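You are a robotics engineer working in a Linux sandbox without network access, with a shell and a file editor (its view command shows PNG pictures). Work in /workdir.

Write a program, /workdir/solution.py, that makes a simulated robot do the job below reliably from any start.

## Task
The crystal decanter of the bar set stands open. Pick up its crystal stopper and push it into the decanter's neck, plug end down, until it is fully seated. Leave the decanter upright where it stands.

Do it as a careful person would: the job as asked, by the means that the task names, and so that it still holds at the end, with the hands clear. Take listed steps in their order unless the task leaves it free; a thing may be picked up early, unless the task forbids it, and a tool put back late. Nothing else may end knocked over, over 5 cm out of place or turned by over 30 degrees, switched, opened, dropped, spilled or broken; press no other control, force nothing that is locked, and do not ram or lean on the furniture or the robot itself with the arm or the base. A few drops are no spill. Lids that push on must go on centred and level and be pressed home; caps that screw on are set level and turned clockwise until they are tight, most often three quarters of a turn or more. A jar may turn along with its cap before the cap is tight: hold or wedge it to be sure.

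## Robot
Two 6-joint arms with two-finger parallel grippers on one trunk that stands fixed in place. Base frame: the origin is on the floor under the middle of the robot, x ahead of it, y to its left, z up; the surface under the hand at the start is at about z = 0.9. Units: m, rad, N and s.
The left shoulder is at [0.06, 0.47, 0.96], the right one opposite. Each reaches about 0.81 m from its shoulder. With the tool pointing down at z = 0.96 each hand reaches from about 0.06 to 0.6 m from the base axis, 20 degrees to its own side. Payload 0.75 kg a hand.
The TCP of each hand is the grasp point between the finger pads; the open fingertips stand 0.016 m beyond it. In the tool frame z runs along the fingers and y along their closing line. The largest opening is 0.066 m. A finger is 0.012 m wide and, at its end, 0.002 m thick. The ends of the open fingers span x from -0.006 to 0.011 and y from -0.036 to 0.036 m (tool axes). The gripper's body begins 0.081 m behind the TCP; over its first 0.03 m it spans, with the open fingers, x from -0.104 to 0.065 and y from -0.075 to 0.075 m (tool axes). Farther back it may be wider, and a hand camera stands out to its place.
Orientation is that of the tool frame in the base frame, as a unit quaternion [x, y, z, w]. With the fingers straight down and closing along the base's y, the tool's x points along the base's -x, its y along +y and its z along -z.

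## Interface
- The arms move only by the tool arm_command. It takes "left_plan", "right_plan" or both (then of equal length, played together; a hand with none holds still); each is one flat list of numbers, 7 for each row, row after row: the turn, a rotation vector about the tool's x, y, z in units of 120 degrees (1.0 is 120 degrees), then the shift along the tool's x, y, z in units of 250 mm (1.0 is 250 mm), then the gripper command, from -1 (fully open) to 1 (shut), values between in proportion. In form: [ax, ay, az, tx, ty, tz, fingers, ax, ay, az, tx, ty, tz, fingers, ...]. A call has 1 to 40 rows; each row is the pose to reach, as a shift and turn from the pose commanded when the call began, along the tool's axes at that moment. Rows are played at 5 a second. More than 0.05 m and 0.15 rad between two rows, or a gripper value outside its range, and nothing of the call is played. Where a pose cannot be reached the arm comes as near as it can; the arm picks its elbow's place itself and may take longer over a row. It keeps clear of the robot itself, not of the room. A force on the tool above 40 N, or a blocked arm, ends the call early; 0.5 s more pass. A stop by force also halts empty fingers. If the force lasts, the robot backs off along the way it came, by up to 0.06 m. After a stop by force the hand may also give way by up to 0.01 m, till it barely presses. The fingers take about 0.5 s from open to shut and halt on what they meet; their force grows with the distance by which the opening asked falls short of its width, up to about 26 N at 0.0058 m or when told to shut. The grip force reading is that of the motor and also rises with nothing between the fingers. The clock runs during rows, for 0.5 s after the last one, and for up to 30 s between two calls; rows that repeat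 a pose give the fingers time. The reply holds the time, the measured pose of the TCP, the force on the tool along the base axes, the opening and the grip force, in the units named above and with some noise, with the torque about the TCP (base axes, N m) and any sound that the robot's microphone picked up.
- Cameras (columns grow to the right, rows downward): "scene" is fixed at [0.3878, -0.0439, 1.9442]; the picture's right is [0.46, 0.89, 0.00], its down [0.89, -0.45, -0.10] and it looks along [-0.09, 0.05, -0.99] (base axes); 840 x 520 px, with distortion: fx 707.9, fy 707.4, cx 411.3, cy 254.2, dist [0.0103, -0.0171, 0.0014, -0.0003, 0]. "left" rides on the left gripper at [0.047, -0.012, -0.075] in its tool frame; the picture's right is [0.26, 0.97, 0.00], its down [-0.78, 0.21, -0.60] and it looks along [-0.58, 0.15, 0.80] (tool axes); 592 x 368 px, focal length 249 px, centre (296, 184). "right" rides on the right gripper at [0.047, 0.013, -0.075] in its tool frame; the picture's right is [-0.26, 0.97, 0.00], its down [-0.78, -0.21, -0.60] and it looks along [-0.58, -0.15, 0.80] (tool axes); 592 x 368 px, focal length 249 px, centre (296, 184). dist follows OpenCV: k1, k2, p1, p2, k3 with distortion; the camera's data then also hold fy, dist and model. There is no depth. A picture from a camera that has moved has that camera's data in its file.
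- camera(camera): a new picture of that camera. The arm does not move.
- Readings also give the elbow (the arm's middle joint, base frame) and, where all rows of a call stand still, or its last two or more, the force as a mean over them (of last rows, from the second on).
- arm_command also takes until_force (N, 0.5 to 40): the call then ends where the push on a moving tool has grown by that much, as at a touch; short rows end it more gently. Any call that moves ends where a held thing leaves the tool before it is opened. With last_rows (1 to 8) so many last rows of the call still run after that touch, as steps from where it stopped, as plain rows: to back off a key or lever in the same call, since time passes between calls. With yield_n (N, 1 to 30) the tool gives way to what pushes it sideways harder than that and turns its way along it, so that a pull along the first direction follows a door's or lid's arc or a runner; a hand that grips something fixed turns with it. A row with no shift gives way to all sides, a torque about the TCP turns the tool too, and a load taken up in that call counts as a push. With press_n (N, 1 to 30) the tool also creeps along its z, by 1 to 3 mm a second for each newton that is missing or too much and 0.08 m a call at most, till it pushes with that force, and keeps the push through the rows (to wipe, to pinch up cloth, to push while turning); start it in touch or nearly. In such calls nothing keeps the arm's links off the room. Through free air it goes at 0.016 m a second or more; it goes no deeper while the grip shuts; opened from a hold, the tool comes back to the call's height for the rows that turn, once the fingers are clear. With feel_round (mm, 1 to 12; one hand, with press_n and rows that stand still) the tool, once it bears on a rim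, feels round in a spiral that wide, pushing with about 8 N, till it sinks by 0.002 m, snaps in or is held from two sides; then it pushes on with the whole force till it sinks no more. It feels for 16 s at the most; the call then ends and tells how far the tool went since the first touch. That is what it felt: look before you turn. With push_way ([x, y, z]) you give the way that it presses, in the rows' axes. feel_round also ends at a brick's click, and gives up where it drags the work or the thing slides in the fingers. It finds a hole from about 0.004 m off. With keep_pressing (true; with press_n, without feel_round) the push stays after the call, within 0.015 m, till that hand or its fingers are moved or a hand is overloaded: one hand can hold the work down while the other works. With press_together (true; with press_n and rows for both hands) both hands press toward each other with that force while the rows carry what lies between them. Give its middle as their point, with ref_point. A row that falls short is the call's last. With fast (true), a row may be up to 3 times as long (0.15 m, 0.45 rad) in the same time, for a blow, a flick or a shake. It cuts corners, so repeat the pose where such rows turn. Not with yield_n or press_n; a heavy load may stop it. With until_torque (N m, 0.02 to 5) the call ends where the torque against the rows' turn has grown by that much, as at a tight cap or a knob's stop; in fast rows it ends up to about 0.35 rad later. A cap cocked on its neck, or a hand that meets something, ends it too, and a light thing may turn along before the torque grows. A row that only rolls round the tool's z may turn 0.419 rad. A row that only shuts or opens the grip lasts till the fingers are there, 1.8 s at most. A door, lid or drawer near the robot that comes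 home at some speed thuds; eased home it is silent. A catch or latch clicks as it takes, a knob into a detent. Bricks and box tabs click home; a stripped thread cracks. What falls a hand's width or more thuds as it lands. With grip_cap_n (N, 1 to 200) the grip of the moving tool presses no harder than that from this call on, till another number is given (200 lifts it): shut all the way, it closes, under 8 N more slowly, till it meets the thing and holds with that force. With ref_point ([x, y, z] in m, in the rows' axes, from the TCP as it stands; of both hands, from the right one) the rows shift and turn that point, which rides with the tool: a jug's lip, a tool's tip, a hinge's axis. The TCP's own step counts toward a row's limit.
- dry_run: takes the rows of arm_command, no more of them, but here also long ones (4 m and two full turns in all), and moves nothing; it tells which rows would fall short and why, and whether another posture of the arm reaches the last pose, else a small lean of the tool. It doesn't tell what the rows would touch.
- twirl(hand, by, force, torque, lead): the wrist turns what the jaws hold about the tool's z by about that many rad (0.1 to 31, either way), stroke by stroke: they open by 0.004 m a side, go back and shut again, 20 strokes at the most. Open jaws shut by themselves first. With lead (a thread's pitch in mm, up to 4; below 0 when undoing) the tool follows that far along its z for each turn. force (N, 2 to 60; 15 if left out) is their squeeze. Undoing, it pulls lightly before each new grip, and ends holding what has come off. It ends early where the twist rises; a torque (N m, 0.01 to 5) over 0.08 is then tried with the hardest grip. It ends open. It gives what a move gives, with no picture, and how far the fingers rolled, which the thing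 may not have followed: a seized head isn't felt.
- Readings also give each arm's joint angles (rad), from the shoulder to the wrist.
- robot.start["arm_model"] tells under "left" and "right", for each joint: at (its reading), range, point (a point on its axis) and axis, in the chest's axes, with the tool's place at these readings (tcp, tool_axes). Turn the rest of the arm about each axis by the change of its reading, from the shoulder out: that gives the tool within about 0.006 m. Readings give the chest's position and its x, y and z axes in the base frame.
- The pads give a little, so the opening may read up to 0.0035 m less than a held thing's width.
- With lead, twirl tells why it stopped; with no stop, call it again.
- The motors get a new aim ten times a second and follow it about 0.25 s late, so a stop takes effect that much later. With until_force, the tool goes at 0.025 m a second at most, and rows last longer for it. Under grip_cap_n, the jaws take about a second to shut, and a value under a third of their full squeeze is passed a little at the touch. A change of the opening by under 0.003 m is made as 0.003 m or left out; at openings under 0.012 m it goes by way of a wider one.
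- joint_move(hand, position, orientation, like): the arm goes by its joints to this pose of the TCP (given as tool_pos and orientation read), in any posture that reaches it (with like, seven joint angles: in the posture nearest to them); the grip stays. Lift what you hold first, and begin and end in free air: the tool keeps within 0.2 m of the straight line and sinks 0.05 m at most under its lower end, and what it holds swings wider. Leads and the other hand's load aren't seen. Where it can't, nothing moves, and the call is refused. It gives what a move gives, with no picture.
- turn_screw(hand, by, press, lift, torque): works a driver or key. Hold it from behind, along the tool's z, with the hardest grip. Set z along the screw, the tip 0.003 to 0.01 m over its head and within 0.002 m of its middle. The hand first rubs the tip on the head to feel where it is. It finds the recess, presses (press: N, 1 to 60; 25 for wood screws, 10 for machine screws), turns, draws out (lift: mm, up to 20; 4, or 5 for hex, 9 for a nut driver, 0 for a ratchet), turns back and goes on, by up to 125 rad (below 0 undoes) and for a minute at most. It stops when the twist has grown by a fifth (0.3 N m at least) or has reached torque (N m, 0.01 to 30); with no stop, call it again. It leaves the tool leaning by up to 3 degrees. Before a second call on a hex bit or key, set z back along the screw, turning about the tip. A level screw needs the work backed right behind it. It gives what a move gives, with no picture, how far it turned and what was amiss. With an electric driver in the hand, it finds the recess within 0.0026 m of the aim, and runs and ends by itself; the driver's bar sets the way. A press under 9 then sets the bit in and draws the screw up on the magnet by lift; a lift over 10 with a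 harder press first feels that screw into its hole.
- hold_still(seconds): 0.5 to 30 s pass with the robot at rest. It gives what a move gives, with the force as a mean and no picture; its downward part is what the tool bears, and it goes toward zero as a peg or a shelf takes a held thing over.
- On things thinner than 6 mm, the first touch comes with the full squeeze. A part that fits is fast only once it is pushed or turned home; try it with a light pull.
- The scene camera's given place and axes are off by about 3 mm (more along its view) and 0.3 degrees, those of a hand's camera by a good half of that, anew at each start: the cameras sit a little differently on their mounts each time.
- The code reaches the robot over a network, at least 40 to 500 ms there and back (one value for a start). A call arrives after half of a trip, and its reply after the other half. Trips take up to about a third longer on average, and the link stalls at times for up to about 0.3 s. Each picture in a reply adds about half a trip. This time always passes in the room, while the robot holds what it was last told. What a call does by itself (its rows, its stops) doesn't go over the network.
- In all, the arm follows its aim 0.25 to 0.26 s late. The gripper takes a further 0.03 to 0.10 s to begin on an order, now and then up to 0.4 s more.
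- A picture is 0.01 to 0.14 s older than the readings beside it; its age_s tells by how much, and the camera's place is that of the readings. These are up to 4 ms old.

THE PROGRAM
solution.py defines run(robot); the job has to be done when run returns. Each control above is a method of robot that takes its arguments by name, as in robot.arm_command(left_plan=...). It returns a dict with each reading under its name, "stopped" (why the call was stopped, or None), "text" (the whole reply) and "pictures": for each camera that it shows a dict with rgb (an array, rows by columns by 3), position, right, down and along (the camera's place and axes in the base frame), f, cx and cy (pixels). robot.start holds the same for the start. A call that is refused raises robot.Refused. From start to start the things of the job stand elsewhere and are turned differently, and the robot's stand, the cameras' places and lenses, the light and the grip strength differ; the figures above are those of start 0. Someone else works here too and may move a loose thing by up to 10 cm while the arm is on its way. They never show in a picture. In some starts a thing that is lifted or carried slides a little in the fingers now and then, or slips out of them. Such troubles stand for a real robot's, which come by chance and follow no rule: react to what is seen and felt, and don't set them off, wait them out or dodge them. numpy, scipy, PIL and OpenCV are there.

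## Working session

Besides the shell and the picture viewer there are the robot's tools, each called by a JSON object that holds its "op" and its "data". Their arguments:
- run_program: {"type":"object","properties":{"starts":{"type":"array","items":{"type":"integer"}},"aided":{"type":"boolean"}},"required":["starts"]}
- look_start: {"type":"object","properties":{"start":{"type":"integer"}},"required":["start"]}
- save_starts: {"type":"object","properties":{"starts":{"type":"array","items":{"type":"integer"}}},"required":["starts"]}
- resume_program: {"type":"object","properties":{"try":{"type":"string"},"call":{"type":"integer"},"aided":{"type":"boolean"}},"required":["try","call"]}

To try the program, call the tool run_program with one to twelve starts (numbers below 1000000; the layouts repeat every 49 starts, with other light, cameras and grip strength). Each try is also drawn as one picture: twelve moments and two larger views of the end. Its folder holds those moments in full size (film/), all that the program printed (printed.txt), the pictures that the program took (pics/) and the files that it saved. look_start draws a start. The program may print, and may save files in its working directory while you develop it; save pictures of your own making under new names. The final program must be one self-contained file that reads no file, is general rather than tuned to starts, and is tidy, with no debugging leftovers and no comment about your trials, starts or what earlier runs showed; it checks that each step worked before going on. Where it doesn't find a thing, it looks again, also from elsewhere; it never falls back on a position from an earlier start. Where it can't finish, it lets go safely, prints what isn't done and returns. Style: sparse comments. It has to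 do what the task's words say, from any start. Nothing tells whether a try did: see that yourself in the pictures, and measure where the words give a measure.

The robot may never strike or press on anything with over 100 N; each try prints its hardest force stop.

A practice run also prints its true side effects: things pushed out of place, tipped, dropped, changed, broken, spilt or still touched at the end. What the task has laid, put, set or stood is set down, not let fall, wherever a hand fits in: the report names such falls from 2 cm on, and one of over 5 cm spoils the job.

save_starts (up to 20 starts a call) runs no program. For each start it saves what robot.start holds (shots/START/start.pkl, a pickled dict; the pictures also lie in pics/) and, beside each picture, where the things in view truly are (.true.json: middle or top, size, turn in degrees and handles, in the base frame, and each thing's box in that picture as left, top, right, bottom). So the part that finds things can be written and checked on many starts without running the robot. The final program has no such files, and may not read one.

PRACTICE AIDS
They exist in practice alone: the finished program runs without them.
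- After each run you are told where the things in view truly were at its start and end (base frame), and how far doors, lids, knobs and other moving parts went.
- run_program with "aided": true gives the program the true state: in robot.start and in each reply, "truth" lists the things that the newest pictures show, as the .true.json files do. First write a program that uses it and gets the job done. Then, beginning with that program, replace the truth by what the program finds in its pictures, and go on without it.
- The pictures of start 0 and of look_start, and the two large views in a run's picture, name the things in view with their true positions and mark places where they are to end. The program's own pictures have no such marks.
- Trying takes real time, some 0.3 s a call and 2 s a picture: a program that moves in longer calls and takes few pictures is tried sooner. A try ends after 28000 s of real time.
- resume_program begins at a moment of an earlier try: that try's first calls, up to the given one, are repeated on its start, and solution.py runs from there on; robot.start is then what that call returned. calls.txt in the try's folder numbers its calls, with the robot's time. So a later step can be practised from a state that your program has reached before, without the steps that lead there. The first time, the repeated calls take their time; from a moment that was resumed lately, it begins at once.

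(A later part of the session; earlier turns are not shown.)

View /workdir/pics/st.jpg

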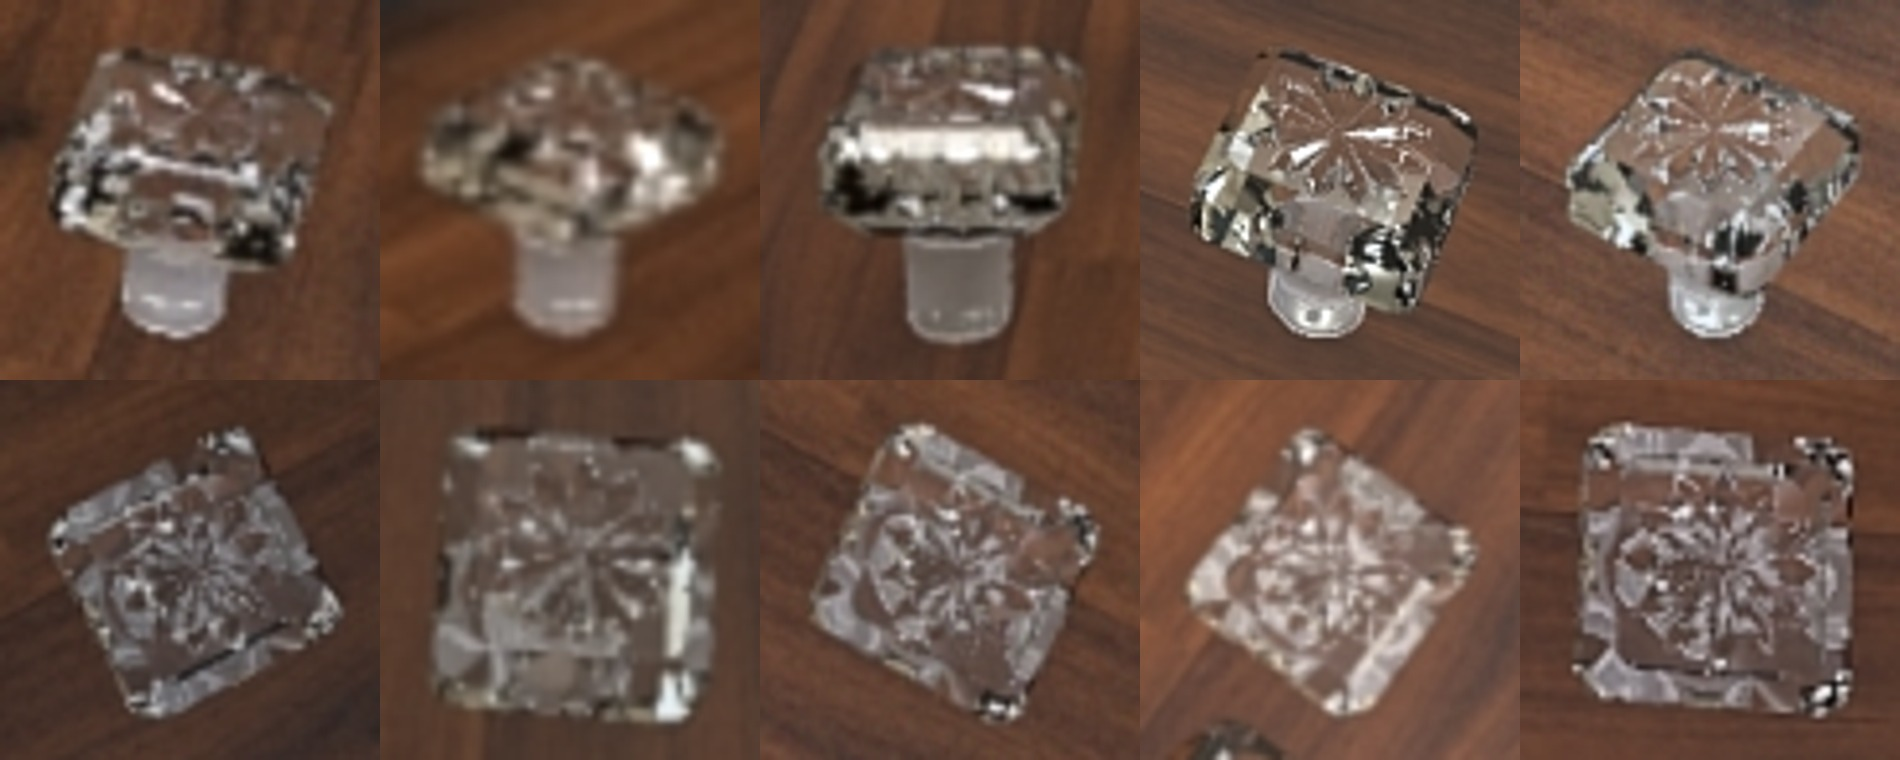

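View /workdir/pics/de.jpg

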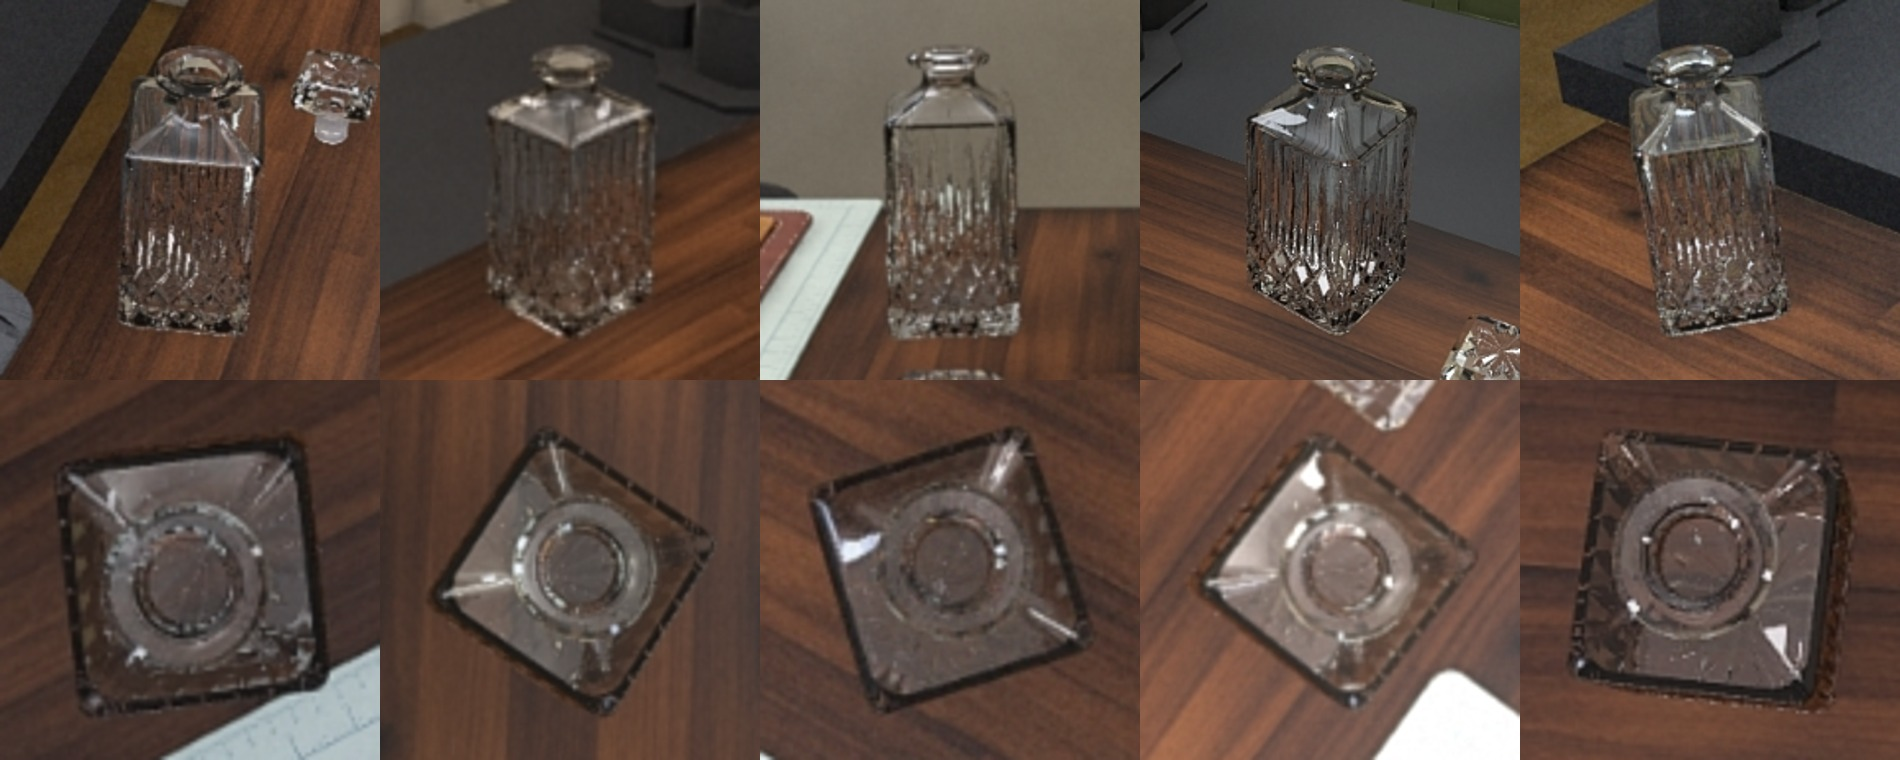

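{"op": "save_starts", "data": {"starts": [40,41,42,43,44,45,46,47,48,49,50,53,56,69,74,79]}}

```text
shots/40: start.pkl, pics/000_scene.true.json, pics/000_right.true.json, pics/000_left.true.json
shots/41: start.pkl, pics/000_scene.true.json, pics/000_right.true.json, pics/000_left.true.json
shots/42: start.pkl, pics/000_scene.true.json, pics/000_right.true.json, pics/000_left.true.json
shots/43: start.pkl, pics/000_scene.true.json, pics/000_right.true.json, pics/000_left.true.json
shots/44: start.pkl, pics/000_scene.true.json, pics/000_right.true.json, pics/000_left.true.json
shots/45: start.pkl, pics/000_scene.true.json, pics/000_right.true.json, pics/000_left.true.json
shots/46: start.pkl, pics/000_scene.true.json, pics/000_right.true.json, pics/000_left.true.json
shots/47: start.pkl, pics/000_scene.true.json, pics/000_right.true.json, pics/000_left.true.json
shots/48: start.pkl, pics/000_scene.true.json, pics/000_right.true.json, pics/000_left.true.json
shots/49: start.pkl, pics/000_scene.true.json, pics/000_right.true.json, pics/000_left.true.json
shots/50: start.pkl, pics/000_scene.true.json, pics/000_right.true.json, pics/000_left.true.json
shots/53: start.pkl, pics/000_scene.true.json, pics/000_right.true.json, pics/000_left.true.json
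shots/56: start.pkl, pics/000_scene.true.json, pics/000_right.true.json, pics/000_left.true.json
shots/69: start.pkl, pics/000_scene.true.json, pics/000_right.true.json, pics/000_left.true.json
shots/74: start.pkl, pics/000_scene.true.json, pics/000_right.true.json, pics/000_left.true.json
shots/79: start.pkl, pics/000_scene.true.json, pics/000_right.true.json, pics/000_left.true.json
```

```bash
cd /workdir; python3 -c "
import pickle,json
for s in [40, 41, 42, 43, 44, 45, 46, 47, 48, 49, 50, 53, 56, 69, 74, 79]:
    d=pickle.load(open(f'shots/{s}/start.pkl','rb'))
    t=json.load(open(f'shots/{s}/pics/000_scene.true.json'))['things']
    o={x['name']:x for x in t}
    a=o.get('crystal decanter');b=o.get('crystal stopper')
    f=lambda x: None if x is None else (x['centre'],x['yaw'],x['foot_top_z'])
    p=d['pictures']
    print(s,f(a),f(b),d['left_tool_pos'],d['right_tool_pos'],p['scene']['position'],p['scene']['f'])
"
cat shots/25/pics/000_scene.true.json
python3 -c "
from PIL import Image
import pickle
L=[20,25,30,31,32,35,38,39,40,41,42,43,44,45,46,47,48,50,53,74]
W=Image.new('RGB',(4*480,5*297))
for i,s in enumerate(L):
    d=pickle.load(open(f'shots/{s}/start.pkl','rb'))
    W.paste(Image.fromarray(d['pictures']['scene']['rgb']).resize((480,297),Image.LANCZOS),((i%4)*480,(i//4)*297))
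W.save(f'pics/sheetb.jpg',quality=90)
"
```

```text
40 ([0.359, -0.136, 0.994], 124.0, [0.9, 1.089]) ([0.43, 0.1, 0.932], -90.0, [0.9, 0.963]) [0.3009, 0.4703, 1.1913] [0.2998, -0.1875, 1.196] [ 0.3654 -0.0397  1.9452] 707.9
41 ([0.462, -0.022, 0.994], -8.0, [0.9, 1.089]) ([0.43, 0.1, 0.932], -90.0, [0.9, 0.963]) [0.2495, 0.1483, 1.1952] [0.3003, -0.4705, 1.1585] [ 0.4162 -0.1211  1.9267] 707.9
42 ([0.41, -0.143, 0.994], -36.0, [0.9, 1.089]) ([0.38, 0.2, 0.932], -90.0, [0.9, 0.963]) [0.3004, 0.4702, 1.193] [0.2504, -0.1466, 1.1957] [ 0.5055 -0.0889  1.9263] 693.9
43 ([0.434, -0.085, 0.994], -3.0, [0.9, 1.089]) ([0.43, 0.1, 0.932], -90.0, [0.9, 0.963]) [0.3007, 0.4708, 1.195] [0.2612, -0.1271, 1.1958] [ 0.4706 -0.0762  2.2557] 707.9
44 ([0.424, -0.112, 0.994], 164.0, [0.9, 1.089]) ([0.48, 0.1, 0.932], -90.0, [0.9, 0.963]) [0.3011, 0.4704, 1.1942] [0.2498, -0.1477, 1.1957] [ 0.4603 -0.0078  1.93  ] 707.9
45 ([0.349, -0.203, 0.994], 114.0, [0.9, 1.089]) ([0.38, 0.1, 0.932], -90.0, [0.9, 0.963]) [0.3005, 0.4701, 1.1949] [0.2686, -0.2316, 1.1962] [ 0.4746 -0.1554  2.3008] 707.9
46 ([0.286, -0.071, 0.994], 53.0, [0.9, 1.089]) ([0.38, 0.1, 0.932], -90.0, [0.9, 0.963]) [0.2612, 0.1268, 1.1958] [0.2546, -0.1396, 1.1953] [ 0.3486 -0.0572  1.8624] 707.9
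47 ([0.377, -0.111, 0.994], 80.0, [0.9, 1.089]) ([0.38, 0.15, 0.932], -90.0, [0.9, 0.963]) [0.3006, 0.4695, 1.1911] [0.254, -0.1396, 1.1957] [ 0.3195 -0.0107  2.2937] 707.9
48 ([0.446, 0.021, 0.994], 57.0, [0.9, 1.089]) ([0.43, 0.2, 0.932], -90.0, [0.9, 0.963]) [0.2889, 0.2059, 1.1957] [0.3003, -0.4705, 1.1588] [ 0.4591 -0.0168  1.9744] 707.9
49 ([0.434, -0.122, 0.994], 69.0, [0.9, 1.089]) ([0.38, 0.1, 0.932], -90.0, [0.9, 0.963]) [0.3008, 0.4703, 1.1926] [0.2636, -0.1222, 1.1946] [ 0.4128 -0.0073  1.9546] 707.9
50 ([0.37, -0.059, 0.994], 14.0, [0.9, 1.089]) ([0.43, 0.15, 0.932], -90.0, [0.9, 0.963]) [0.3007, 0.4697, 1.1577] [0.3008, -0.4703, 1.1581] [0.4336 0.0541 2.0566] 707.9
53 ([0.324, -0.061, 0.994], -90.0, [0.9, 1.089]) ([0.38, 0.15, 0.932], -90.0, [0.9, 0.963]) [0.3005, 0.4697, 1.1584] [0.3002, -0.4702, 1.1584] [0.3133 0.0403 2.0711] 707.9
56 ([0.409, -0.085, 0.994], -173.0, [0.9, 1.089]) ([0.38, 0.2, 0.932], -90.0, [0.9, 0.963]) [0.3, 0.47, 1.1581] [0.3008, -0.4701, 1.158] [ 0.3763 -0.1768  2.0508] 707.9
69 ([0.312, -0.052, 0.994], -100.0, [0.9, 1.089]) ([0.38, 0.1, 0.932], -90.0, [0.9, 0.963]) [0.3005, 0.4701, 1.1578] [0.3001, -0.4699, 1.1582] [-0.4551 -0.5901  1.3749] 707.9
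74 ([0.492, -0.063, 0.994], 159.0, [0.9, 1.089]) None [0.3006, 0.4696, 1.158] [0.3004, -0.4701, 1.1587] [0.6794 0.8072 1.5215] 707.9
79 ([0.439, -0.092, 0.994], -42.0, [0.9, 1.089]) ([0.48, 0.2, 0.932], -90.0, [0.9, 0.963]) [0.2625, 0.1251, 1.1954] [0.2633, -0.1229, 1.1944] [ 0.4958 -0.1903  1.84  ] 707.9
{"time_s": 0.0, "things": [{"name": "crystal decanter", "centre": [0.492, -0.063, 0.994], "size": [0.088, 0.088, 0.189], "yaw": 159.0, "tilt": 0, "foot_top_z": [0.9, 1.089], "box": [306, 297, 390, 378]}]}
```

View /workdir/pics/sheetb.jpg

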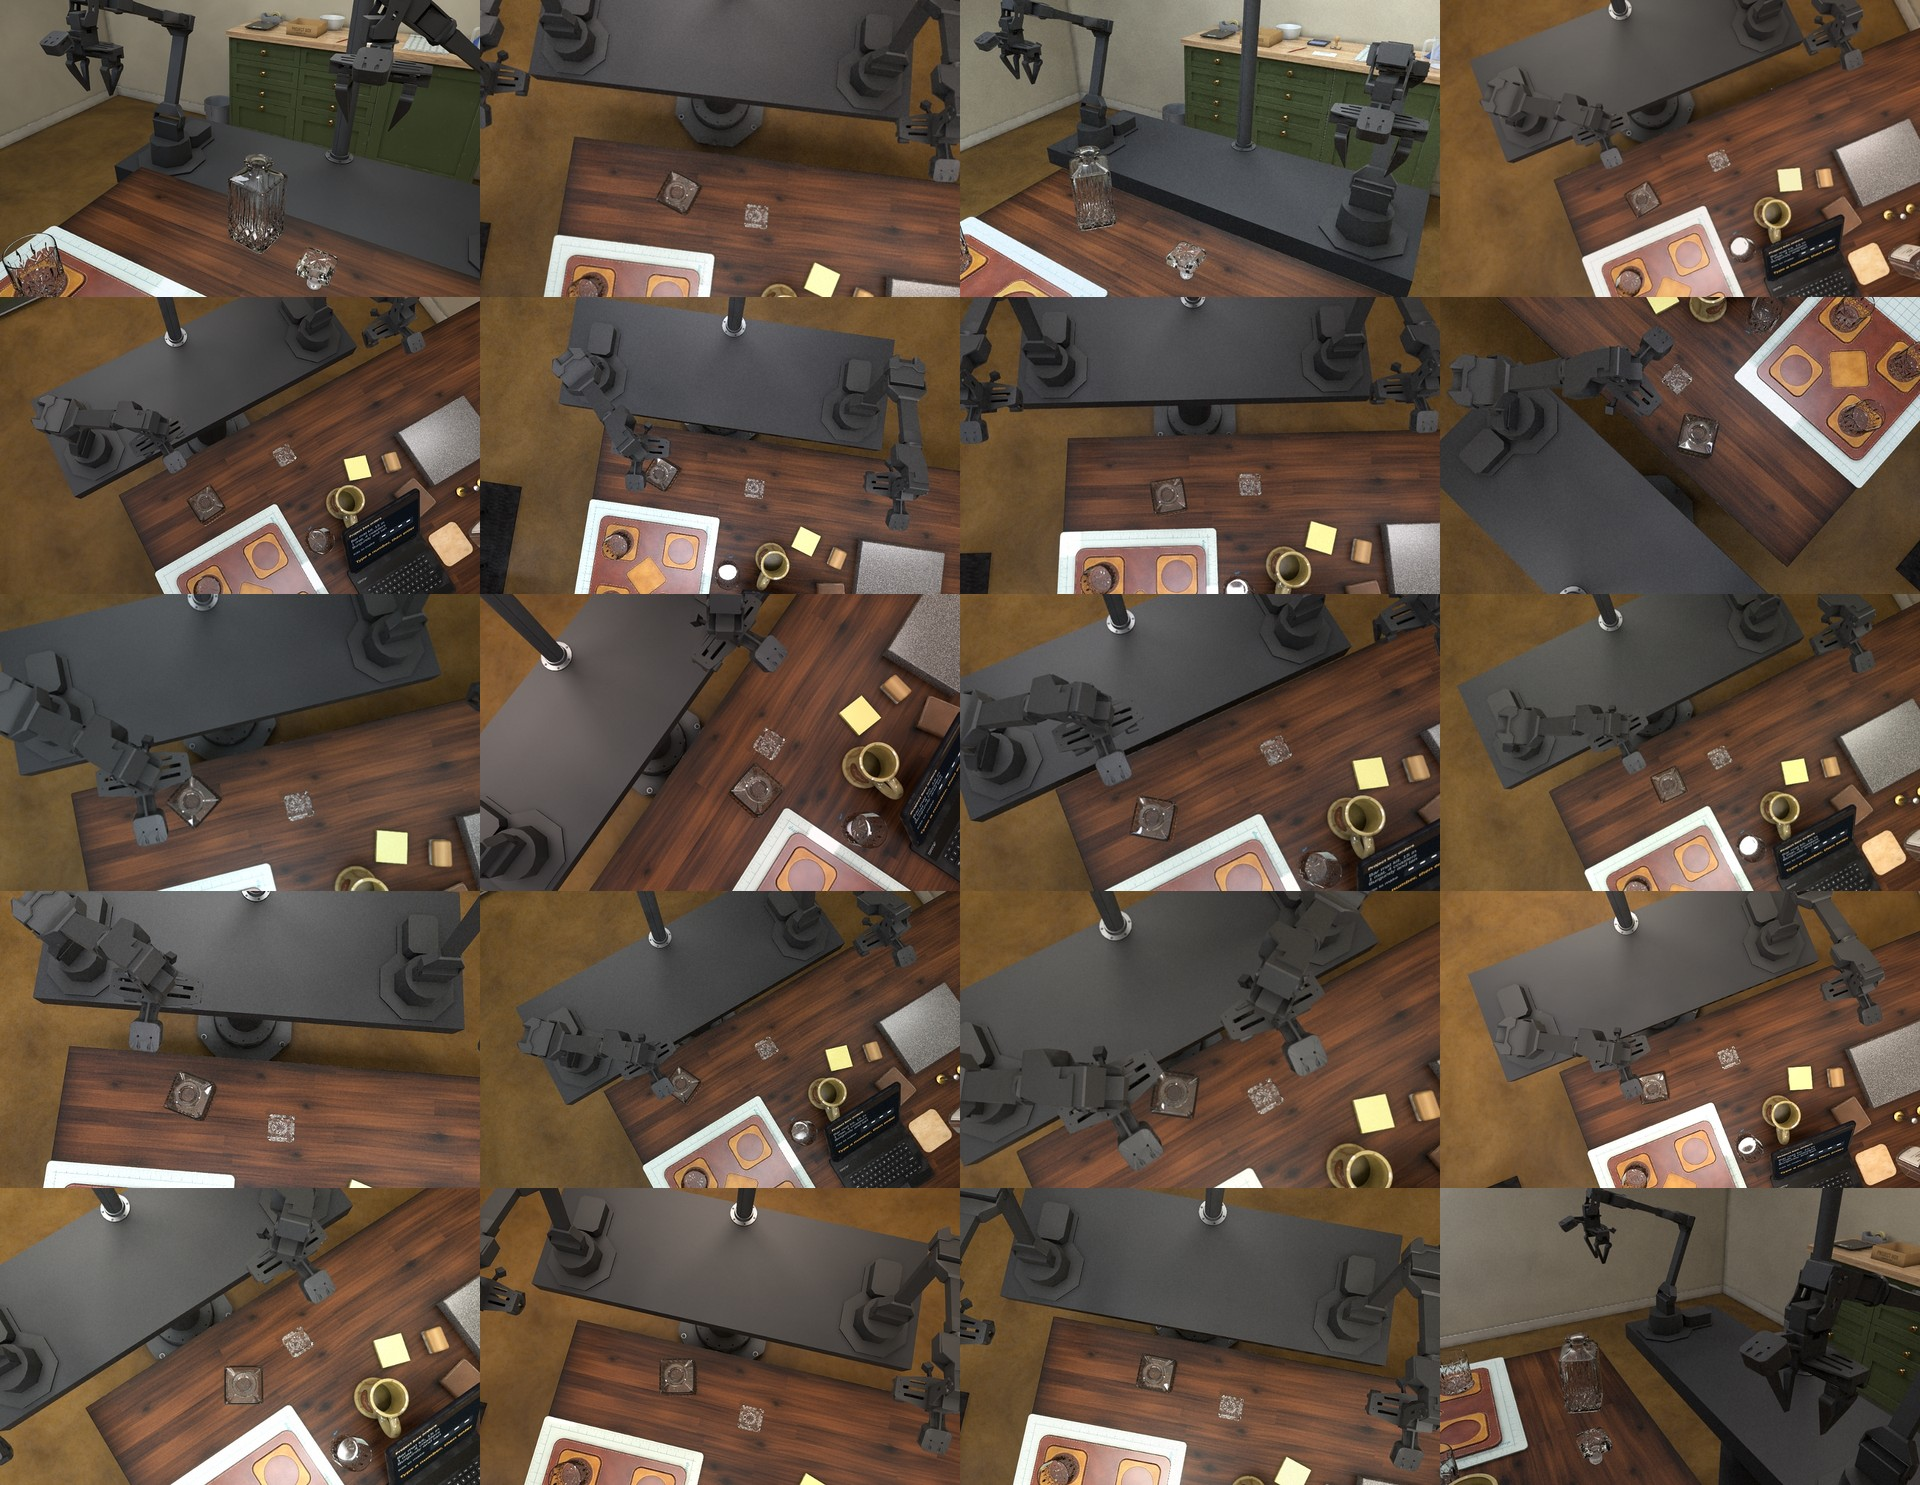

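```bash
cd /workdir; python3 -c "import torch" ; python3 -c "import sklearn"; python3 -c "import numba"; python3 -c "import matplotlib; print('mpl')"; which gcc g++ cc; pip list 2>/dev/null | head -40
cat > kin.py <<'E'
import numpy as np, pickle
from scipy.spatial.transform import Rotation as Rot
def rot(axis,a): return Rot.from_rotvec(np.asarray(axis,float)*a).as_matrix()
class Arm:
    def __init__(s,start,hand):
        m=start['arm_model'][hand]
        keep=[i for i,a in enumerate(m['axis']) if np.linalg.norm(a)>.5]
        s.keep=keep
        o=np.array(start['chest position'])
        s.at=np.array(m['at'])[keep]; s.rng=np.array(m['range'])[keep]
        s.pt=np.array(m['point'])[keep]+o; s.ax=np.array(m['axis'])[keep]; s.ax/=np.linalg.norm(s.ax,axis=1)[:,None]
        s.tcp=np.array(m['tcp'])+o; s.R=np.array(m['tool_axes']).T
    def fk(s,q):
        R=np.eye(3);t=np.zeros(3);P=[];A=[]
        for i in range(6):
            P.append(R@s.pt[i]+t);A.append(R@s.ax[i])
            r=rot(s.ax[i],q[i]-s.at[i]); t=t+R@(s.pt[i]-r@s.pt[i]); R=R@r
        return R@s.tcp+t,R@s.R,np.array(P),np.array(A)
if __name__=='__main__':
    d=pickle.load(open('shots/0/start.pkl','rb'))
    for h in ('left','right'):
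        a=Arm(d,h)
        p,R,P,A=a.fk(np.zeros(6))
        np.set_printoptions(precision=4,suppress=True)
        print(h,p,'\n',R,'\n',P,'\n',A)
E
python3 kin.py
```

```text
left [0.1194 0.47   1.7598] 
 [[ 1.      0.0007 -0.0009]
 [-0.0007  1.     -0.0001]
 [ 0.0009  0.0001  1.    ]] 
 [[0.0599 0.47   0.912 ]
 [0.0599 0.47   0.96  ]
 [0.1195 0.47   1.26  ]
 [0.1195 0.47   1.46  ]
 [0.1195 0.47   1.56  ]
 [0.1195 0.47   1.6648]] 
 [[ 0.      0.     -1.    ]
 [-0.      1.      0.    ]
 [-0.      1.      0.    ]
 [-0.      0.     -1.    ]
 [-0.      1.      0.    ]
 [ 0.0001  0.0001 -1.    ]]
right [ 0.1195 -0.47    1.7596] 
 [[ 1.     -0.0007 -0.0007]
 [ 0.0007  1.      0.    ]
 [ 0.0007 -0.      1.    ]] 
 [[ 0.0599 -0.47    0.9119]
 [ 0.0599 -0.47    0.96  ]
 [ 0.1195 -0.47    1.26  ]
 [ 0.1195 -0.47    1.46  ]
 [ 0.1195 -0.47    1.5599]
 [ 0.1195 -0.4701  1.6646]] 
 [[0.     0.     1.    ]
 [0.     1.     0.    ]
 [0.     1.     0.    ]
 [0.0001 0.     1.    ]
 [0.0002 1.     0.    ]
 [0.0001 0.0001 1.    ]]Traceback (most recent call last):
  File "<string>", line 1, in <module>
    import torch
ModuleNotFoundError: No module named 'torch'
Traceback (most recent call last):
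  File "<string>", line 1, in <module>
    import sklearn
ModuleNotFoundError: No module named 'sklearn'
Traceback (most recent call last):
  File "<string>", line 1, in <module>
    import numba
ModuleNotFoundError: No module named 'numba'
Traceback (most recent call last):
  File "<string>", line 1, in <module>
    import matplotlib; print('mpl')
    ^^^^^^^^^^^^^^^^^
ModuleNotFoundError: No module named 'matplotlib'
which: no gcc in (/usr/local/sbin:/usr/local/bin:/usr/sbin:/usr/bin:/sbin:/bin)
which: no g++ in (/usr/local/sbin:/usr/local/bin:/usr/sbin:/usr/bin:/sbin:/bin)
which: no cc in (/usr/local/sbin:/usr/local/bin:/usr/sbin:/usr/bin:/sbin:/bin)
```

```bash
cd /workdir; cat > solution.py <<'E'
import numpy as np, pickle, time
from scipy.spatial.transform import Rotation as Rot
def frame(az,tilt):
    az,tilt=np.radians(az),np.radians(tilt)
    z=np.array([np.sin(tilt)*np.cos(az),np.sin(tilt)*np.sin(az),-np.cos(tilt)])
    y=np.array([-np.sin(az),np.cos(az),0])
    return np.column_stack([np.cross(y,z),y,z])
def run(robot):
    log=[]
    T={t['name']:t for t in robot.start['truth']} if isinstance(robot.start['truth'],list) else robot.start['truth']
    print(type(robot.start['truth']),T.keys())
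    print([a for a in dir(robot) if not a.startswith('_')])
    s=np.array(T['crystal stopper']['centre']);s[2]=0.947
    def jm(h,p,R):
        try:
            r=robot.joint_move(hand=h,position=list(map(float,p)),orientation=list(map(float,Rot.from_matrix(R).as_quat())))
        except robot.Refused as e:
            print('refused',e);return None
        print('JM',p,Rot.from_matrix(R).as_quat());print(r['text']);return r
    def pic(c):
        r=robot.camera(camera=c);log.append(r);return r
    jm('right',[0.3,-0.45,1.2],frame(0,0))
    r=pic('scene');print(r['text'],r.keys())
    for az,tilt in [(0,0),(0,45),(-90,45)]:
        R=frame(az,tilt)
        if jm('left',s-R[:,2]*0.14,R) is None: continue
        pic('left')
        r=robot.arm_command(left_plan=[0,0,0,0,0,.1,-1, 0,0,0,0,0,.2,-1,0,0,0,0,0,.28,-1])
        print('AC',r['text'],r.keys(),r['pictures'].keys());log.append(r)
        pic('left');pic('scene')
        r=robot.arm_command(left_plan=[0,0,0,0,0,-.1,-1, 0,0,0,0,0,-.2,-1,0,0,0,0,0,-.3,-1,0,0,0,0,0,-.4,-1])
        print('AC',r['text'])
    print(robot.dry_run(left_plan=[0,0,0,0,0,2,-1]))
    pickle.dump(log,open('log.pkl','wb'))
E
```

```text
(no output)
```

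{"op": "run_program", "data": {"starts": [0], "aided": true}}

```text
start 0: the program ran to its end; ended at 19 s after 21 calls; force stops 0; side effects: none; picture: runs/005_start0/film.png
truly, at the start (base frame, m): crystal decanter middle [0.434, -0.122, 0.994], turned 69.0 degrees; felt buffing block middle [0.575, 0.415, 0.916], turned -15.0 degrees; crystal stopper middle [0.38, 0.1, 0.932], turned -90.0 degrees; sticky notes middle [0.535, 0.305, 0.905], turned -108.0 degrees; cut glass tumbler middle [0.628, -0.324, 0.958], turned -69.0 degrees; granite tooling slab middle [0.605, 0.625, 0.92], turned -90.0 degrees; leather coaster middle [0.63, -0.117, 0.911], turned -90.0 degrees
truly, at the end (base frame, m): crystal decanter middle [0.434, -0.122, 0.994], turned 69.0 degrees; crystal stopper middle [0.38, 0.1, 0.932], turned -90.0 degrees; sticky notes middle [0.535, 0.305, 0.905], turned -108.0 degrees; stoneware mug middle [0.632, 0.193, 0.955], turned -90.0 degrees; felt buffing block middle [0.575, 0.415, 0.916], turned -15.0 degrees; cut glass tumbler middle [0.672, 0.051, 0.947], turned -82.0 degrees; tablet lid middle [0.743, 0.222, 1.013], turned to 126.5 degrees (shut 0.0, open 126.0); wallet middle [0.715, 0.415, 0.909], turned 10.0 degrees; cut glass tumbler middle [0.628, -0.324, 0.958], turned -69.0 degrees; leather coaster middle [0.63, -0.117, 0.911], turned -90.0 degrees
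truly, parts that move: tablet lid turns from 0 (shut) to 126 (open) degrees: 126.5 at the start, 126.5 to 126.5 on the way, 126.5 at the end
t the tool's z of", 'chest position', 'chest axes', 'truth', 'pictures']) dict_keys([])
AC clock: 18.4
left_tool_pos: [0.3812, 0.218, 1.0484]
left_orientation: [0.651, 0.66, -0.276, 0.253]
left_wrist_force: [0.5, -0.8, -8.6]
left_ft_torque: [-0.15, -0.16, 0.17]
left_width: 0.066
left_grasp_force: 0.1
left_joint angles: [0.333, -0.019, 0.0, 1.822, 0.792, 1.199, -1.471]
left_elbow: [0.111, 0.452, 1.2611]
right_tool_pos: [0.3034, -0.4494, 1.1947]
right_orientation: [0.001, 1.0, -0.002, -0.011]
right_wrist_force: [4.6, 1.2, 3.0]
right_ft_torque: [0.0, 0.19, 0.0]
right_width: 0.066
right_grasp_force: 0.1
right_joint angles: [0.086, -0.267, 0.0, 1.391, -0.002, 2.042, 0.086]
right_elbow: [0.0391, -0.472, 1.2651]
left joints allow a turn about the tool's z of: [1.571, -4.538]
chest position: [-0.0001, -0.0, 0.96]
chest axes: [[1.0, 0.0, 0.0], [0.0, 1.0, 0.0], [0.0, 0.0, 1.0]]
{'stopped': None, 'text': 'every row is in reach', 'every row is in reach': '', 'truth': [{'name': 'crystal decanter', 'centre': [0.434, -0.122, 0.994], 'size': [0.088, 0.088, 0.189], 'yaw': 69.0, 'tilt': 0, 'foot_top_z': [0.9, 1.089]}, {'name': 'crystal stopper', 'centre': [0.38, 0.1, 0.932], 'size': [0.061, 0.061, 0.064], 'yaw': -90.0, 'tilt': 0, 'foot_top_z': [0.9, 0.963]}, {'name': 'sticky notes', 'centre': [0.535, 0.305, 0.905], 'size': [0.076, 0.076, 0.01], 'yaw': -108.0, 'tilt': 0, 'foot_top_z': [0.9, 0.91]}, {'name': 'stoneware mug', 'centre': [0.632, 0.193, 0.955], 'size': [0.105, 0.15, 0.11], 'yaw': -90.0, 'tilt': 0, 'foot_top_z': [0.9, 1.01]}, {'name': 'felt buffing block', 'centre': [0.575, 0.415, 0.916], 'size': [0.062, 0.044, 0.032], 'yaw': -15.0, 'tilt':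 0, 'foot_top_z': [0.9, 0.932]}, {'name': 'cut glass tumbler', 'centre': [0.672, 0.051, 0.947], 'size': [0.082, 0.08, 0.094], 'yaw': -82.0, 'tilt': 0, 'foot_top_z': [0.9, 0.994]}, {'name': 'tablet lid', 'centre': [0.743, 0.222, 1.013], 'handles': [[0.676, 0.222, 1.104]], 'moves': 'turns', 'axis': [0.0, -1.0, 0.0], 'pivot': [0.811, 0.222, 0.921], 'now': 126.5, 'shut_open': [0.0, 126.0]}, {'name': 'wallet', 'centre': [0.715, 0.415, 0.909], 'size': [0.11, 0.092, 0.018], 'yaw': 10.0, 'tilt': 0, 'foot_top_z': [0.9, 0.918]}, {'name': 'cut glass tumbler', 'centre': [0.628, -0.324, 0.958], 'size': [0.082, 0.08, 0.094], 'yaw': -69.0, 'tilt': 0, 'foot_top_z': [0.911, 1.005]}, {'name': 'leather coaster', 'centre': [0.63, -0.117, 0.911], 'size': [0.114, 0.114, 0.006], 'yaw': -90.0, 'tilt': 0, 'foot_top_z': [0.908, 0.914]}], 'pictures': {}}
```

```bash
cd /workdir; ls -R runs/005_start0 | head -60; cat runs/005_start0/calls.txt | cut -c1-200; grep -v -E "^(right_|chest)" runs/005_start0/printed.txt | cut -c1-400 | head -90
```

```text
runs/005_start0:
calls.txt
film
film.png
log.pkl
pics
printed.txt
solution.py

runs/005_start0/film:
00_0s.png
01_2s.png
02_2s.png
03_5s.png
04_10s.png
05_10s.png
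06_11s.png
07_11s.png
08_17s.png
09_17s.png
10_17s.png
11_19s.png

runs/005_start0/pics:
000_left.json
000_left.png
000_right.json
000_right.png
000_scene.json
000_scene.png
002_scene.json
002_scene.png
004_left.json
004_left.png
006_left.json
006_left.png
007_scene.json
007_scene.png
010_left.json
010_left.png
013_left.json
013_left.png
014_scene.json
014_scene.png
017_left.json
017_left.png
020_left.json
020_left.png
021_scene.json
021_scene.png
1 1.7 s joint_move
2 1.8 s camera
3 3.6 s joint_move
4 3.7 s camera
5 5.0 s arm_command
6 5.1 s camera
7 5.2 s camera
8 6.7 s arm_command
9 9.1 s joint_move
10 9.2 s camera
11 10.5 s arm_command
12 10.6 s camera
13 10.7 s camera
14 12.2 s arm_command
15 15.2 s joint_move
16 15.3 s camera
17 16.6 s arm_command
18 16.7 s camera
19 16.9 s camera
20 18.4 s arm_command
21 18.5 s dry_run
<class 'list'> dict_keys(['crystal decanter', 'felt buffing block', 'crystal stopper', 'sticky notes', 'cut glass tumbler', 'granite tooling slab', 'leather coaster'])
['Refused', 'start']
JM [0.3, -0.45, 1.2] [0. 1. 0. 0.]
clock: 1.7
left_tool_pos: [0.3008, 0.4699, 1.1929]
left_orientation: [0.002, 1.0, 0.001, -0.004]
left_wrist_force: [-0.1, 0.7, 0.4]
left_ft_torque: [-0.09, 0.02, -0.11]
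left_width: 0.066
left_grasp_force: 0.2
left_joint angles: [0.002, -0.29, 0.0, 1.419, -0.002, 2.021, -0.003]
left_elbow: [0.0309, 0.4699, 1.2642]
taken dict_keys(['stopped', 'text', 'taken', 'truth', 'pictures'])
JM [0.38  0.1   1.087] [0. 1. 0. 0.]
clock: 3.6
left_tool_pos: [0.3796, 0.1022, 1.0812]
left_orientation: [0.002, 1.0, 0.008, -0.007]
left_wrist_force: [-17.0, 19.5, -12.4]
left_ft_torque: [0.19, 0.08, 0.01]
left_width: 0.066
left_grasp_force: 0.1
left_joint angles: [0.855, 0.548, 0.0, 0.696, 0.002, 1.918, 0.852]
left_elbow: [0.196, 0.3139, 1.1848]
AC clock: 5.0
left_tool_pos: [0.3815, 0.0998, 0.9943]
left_orientation: [0.001, 1.0, 0.017, -0.016]
left_wrist_force: [17.4, -20.0, 4.7]
left_ft_torque: [0.21, 0.14, -0.04]
left_width: 0.066
left_grasp_force: 0.2
left_joint angles: [0.855, 0.517, 0.0, 1.047, 0.002, 1.627, 0.853]
left_elbow: [0.1909, 0.319, 1.192]
left joints allow a turn about the tool's z of: [3.84, -2.094]
AC clock: 6.7
left_tool_pos: [0.3803, 0.1008, 1.1097]
left_orientation: [0.001, 1.0, 0.007, -0.006]
left_wrist_force: [-13.5, 14.1, -9.4]
left_ft_torque: [-0.06, -0.07, 0.02]
left_width: 0.066
left_grasp_force: 0.1
left_joint angles: [0.855, 0.675, 0.0, 0.361, 0.002, 2.124, 0.853]
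left_elbow: [0.214, 0.2931, 1.1572]
left joints allow a turn about the tool's z of: [3.84, -2.094]
JM [0.28100505 0.1        1.04599495] [0.         0.92387953 0.         0.38268343]
clock: 9.1
left_tool_pos: [0.2812, 0.0983, 1.0309]
left_orientation: [0.004, 0.926, 0.017, 0.376]
left_wrist_force: [3.5, -16.8, 2.1]
left_ft_torque: [0.21, 0.09, 0.2]
left_width: 0.066
left_grasp_force: 0.1
left_joint angles: [1.356, 0.124, 0.0, 1.703, -0.803, 1.267, 1.58]
left_elbow: [0.08, 0.3759, 1.2499]
AC clock: 10.5
left_tool_pos: [0.3283, 0.101, 0.9951]
left_orientation: [0.0, 0.925, 0.0, 0.38]
left_wrist_force: [-0.5, -2.5, 6.1]
left_ft_torque: [0.18, 0.11, 0.23]
left_width: 0.066
left_grasp_force: 0.0
left_joint angles: [1.237, 0.175, 0.0, 1.765, -0.852, 1.082, 1.609]
left_elbow: [0.0959, 0.3651, 1.245]
left joints allow a turn about the tool's z of: [4.538, -1.396]
AC clock: 12.2
left_tool_pos: [0.261, 0.0984, 1.0464]
left_orientation: [0.008, 0.925, 0.02, 0.379]
left_wrist_force: [0.8, 0.0, -8.8]
left_ft_torque: [-0.2, -0.12, -0.22]
left_width: 0.066
left_grasp_force: 0.1
left_joint angles: [1.41, 0.101, 0.0, 1.684, -0.798, 1.337, 1.58]
left_elbow: [0.074, 0.382, 1.252]
left joints allow a turn about the tool's z of: [4.538, -1.396]
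JM [0.38       0.19899495 1.04599495] [ 0.65328148  0.65328148 -0.27059805  0.27059805]
clock: 15.2
left_tool_pos: [0.3817, 0.1985, 1.0317]
left_orientation: [0.653, 0.659, -0.273, 0.254]
left_wrist_force: [15.7, -5.7, 1.9]
left_ft_torque: [0.15, 0.24, -0.26]
left_width: 0.066
left_grasp_force: 0.0
left_joint angles: [0.389, 0.014, 0.0, 1.836, 0.801, 1.126, -1.473]
left_elbow: [0.119, 0.4459, 1.2591]
AC clock: 16.6
left_tool_pos: [0.3799, 0.1495, 0.9963]
left_orientation: [0.655, 0.654, -0.268, 0.269]
left_wrist_force: [2.4, 0.6, 6.5]
left_ft_torque: [0.14, 0.14, -0.24]
left_width: 0.066
left_grasp_force: 0.1
```

View /workdir/runs/005_start0/film.png

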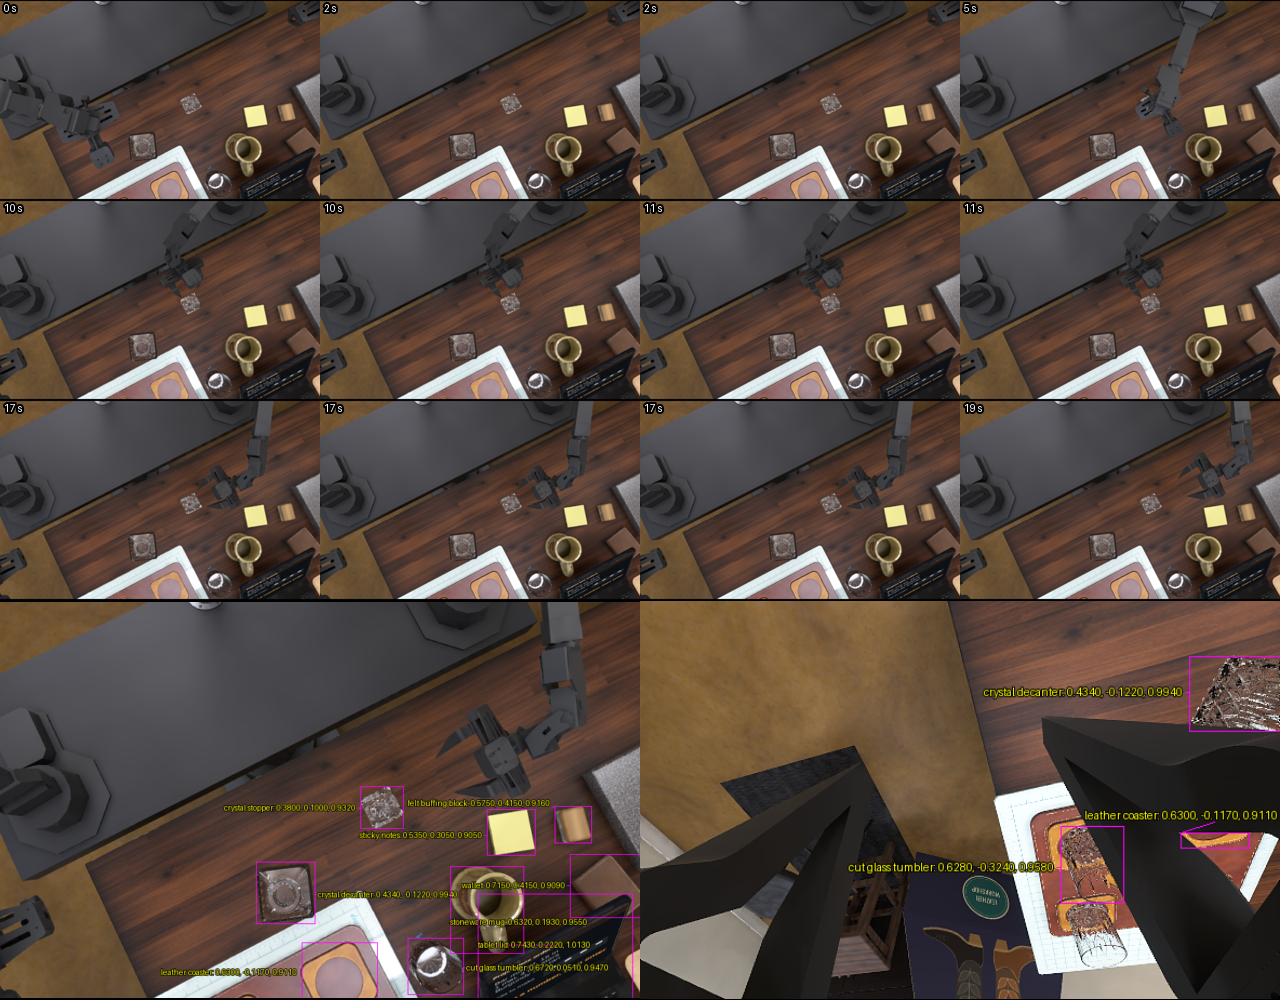

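```bash
cd /workdir; cat > sheet.py <<'E'
import sys,glob
from PIL import Image,ImageDraw
def sheet(files,out,cols=3,scale=1.0):
    ims=[Image.open(f).convert('RGB') for f in files]
    w=int(592*scale);h=int(368*scale)
    W=Image.new('RGB',(cols*w,((len(ims)+cols-1)//cols)*h))
    for i,(f,im) in enumerate(zip(files,ims)):
        im=im.resize((w,h),Image.LANCZOS);ImageDraw.Draw(im).text((4,4),'/'.join(f.split('/')[-3::2]),fill=(255,255,0))
        W.paste(im,((i%cols)*w,(i//cols)*h))
    W.save(out,quality=92)
if __name__=='__main__':
    sheet(sys.argv[4:],sys.argv[1],int(sys.argv[2]),float(sys.argv[3]))
E
python3 sheet.py pics/a.jpg 2 1.3 runs/005_start0/pics/0{04,06,10,13,17,20}_left.png; cat runs/005_start0/pics/006_left.json; python3 -c "
import pickle
L=pickle.load(open('runs/005_start0/log.pkl','rb'))
print(L[1].keys()); print(L[1]['truth'][:3]); print(L[1]['pictures']['left'].keys()); print(L[2].keys())"
```

```text
{"position": [0.337, 0.085, 1.0694], "right": [-0.2532, 0.9666, 0.0406], "down": [0.7945, 0.1838, 0.5788], "along": [0.5521, 0.1788, -0.8144], "f": 248.7, "cx": 296.0, "cy": 184.0, "age_s": 0.028}dict_keys(['stopped', 'text', 'taken', 'truth', 'pictures'])
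[{'name': 'crystal decanter', 'centre': [0.434, -0.122, 0.994], 'size': [0.088, 0.088, 0.189], 'yaw': 69.0, 'tilt': 0, 'foot_top_z': [0.9, 1.089]}, {'name': 'crystal stopper', 'centre': [0.38, 0.1, 0.932], 'size': [0.061, 0.061, 0.064], 'yaw': -90.0, 'tilt': 0, 'foot_top_z': [0.9, 0.963]}, {'name': 'stoneware mug', 'centre': [0.632, 0.193, 0.955], 'size': [0.105, 0.15, 0.11], 'yaw': -90.0, 'tilt': 0, 'foot_top_z': [0.9, 1.01]}]
dict_keys(['position', 'right', 'down', 'along', 'f', 'cx', 'cy', 'age_s', 'rgb'])
dict_keys(['stopped', 'text', 'clock', 'left_tool_pos', 'left_orientation', 'left_wrist_force', 'left_ft_torque', 'left_width', 'left_grasp_force', 'left_joint angles', 'left_elbow', 'right_tool_pos', 'right_orientation', 'right_wrist_force', 'right_ft_torque', 'right_width', 'right_grasp_force', 'right_joint angles', 'right_elbow', "left joints allow a turn about the tool's z of", 'chest position', 'chest axes', 'truth', 'pictures'])
```

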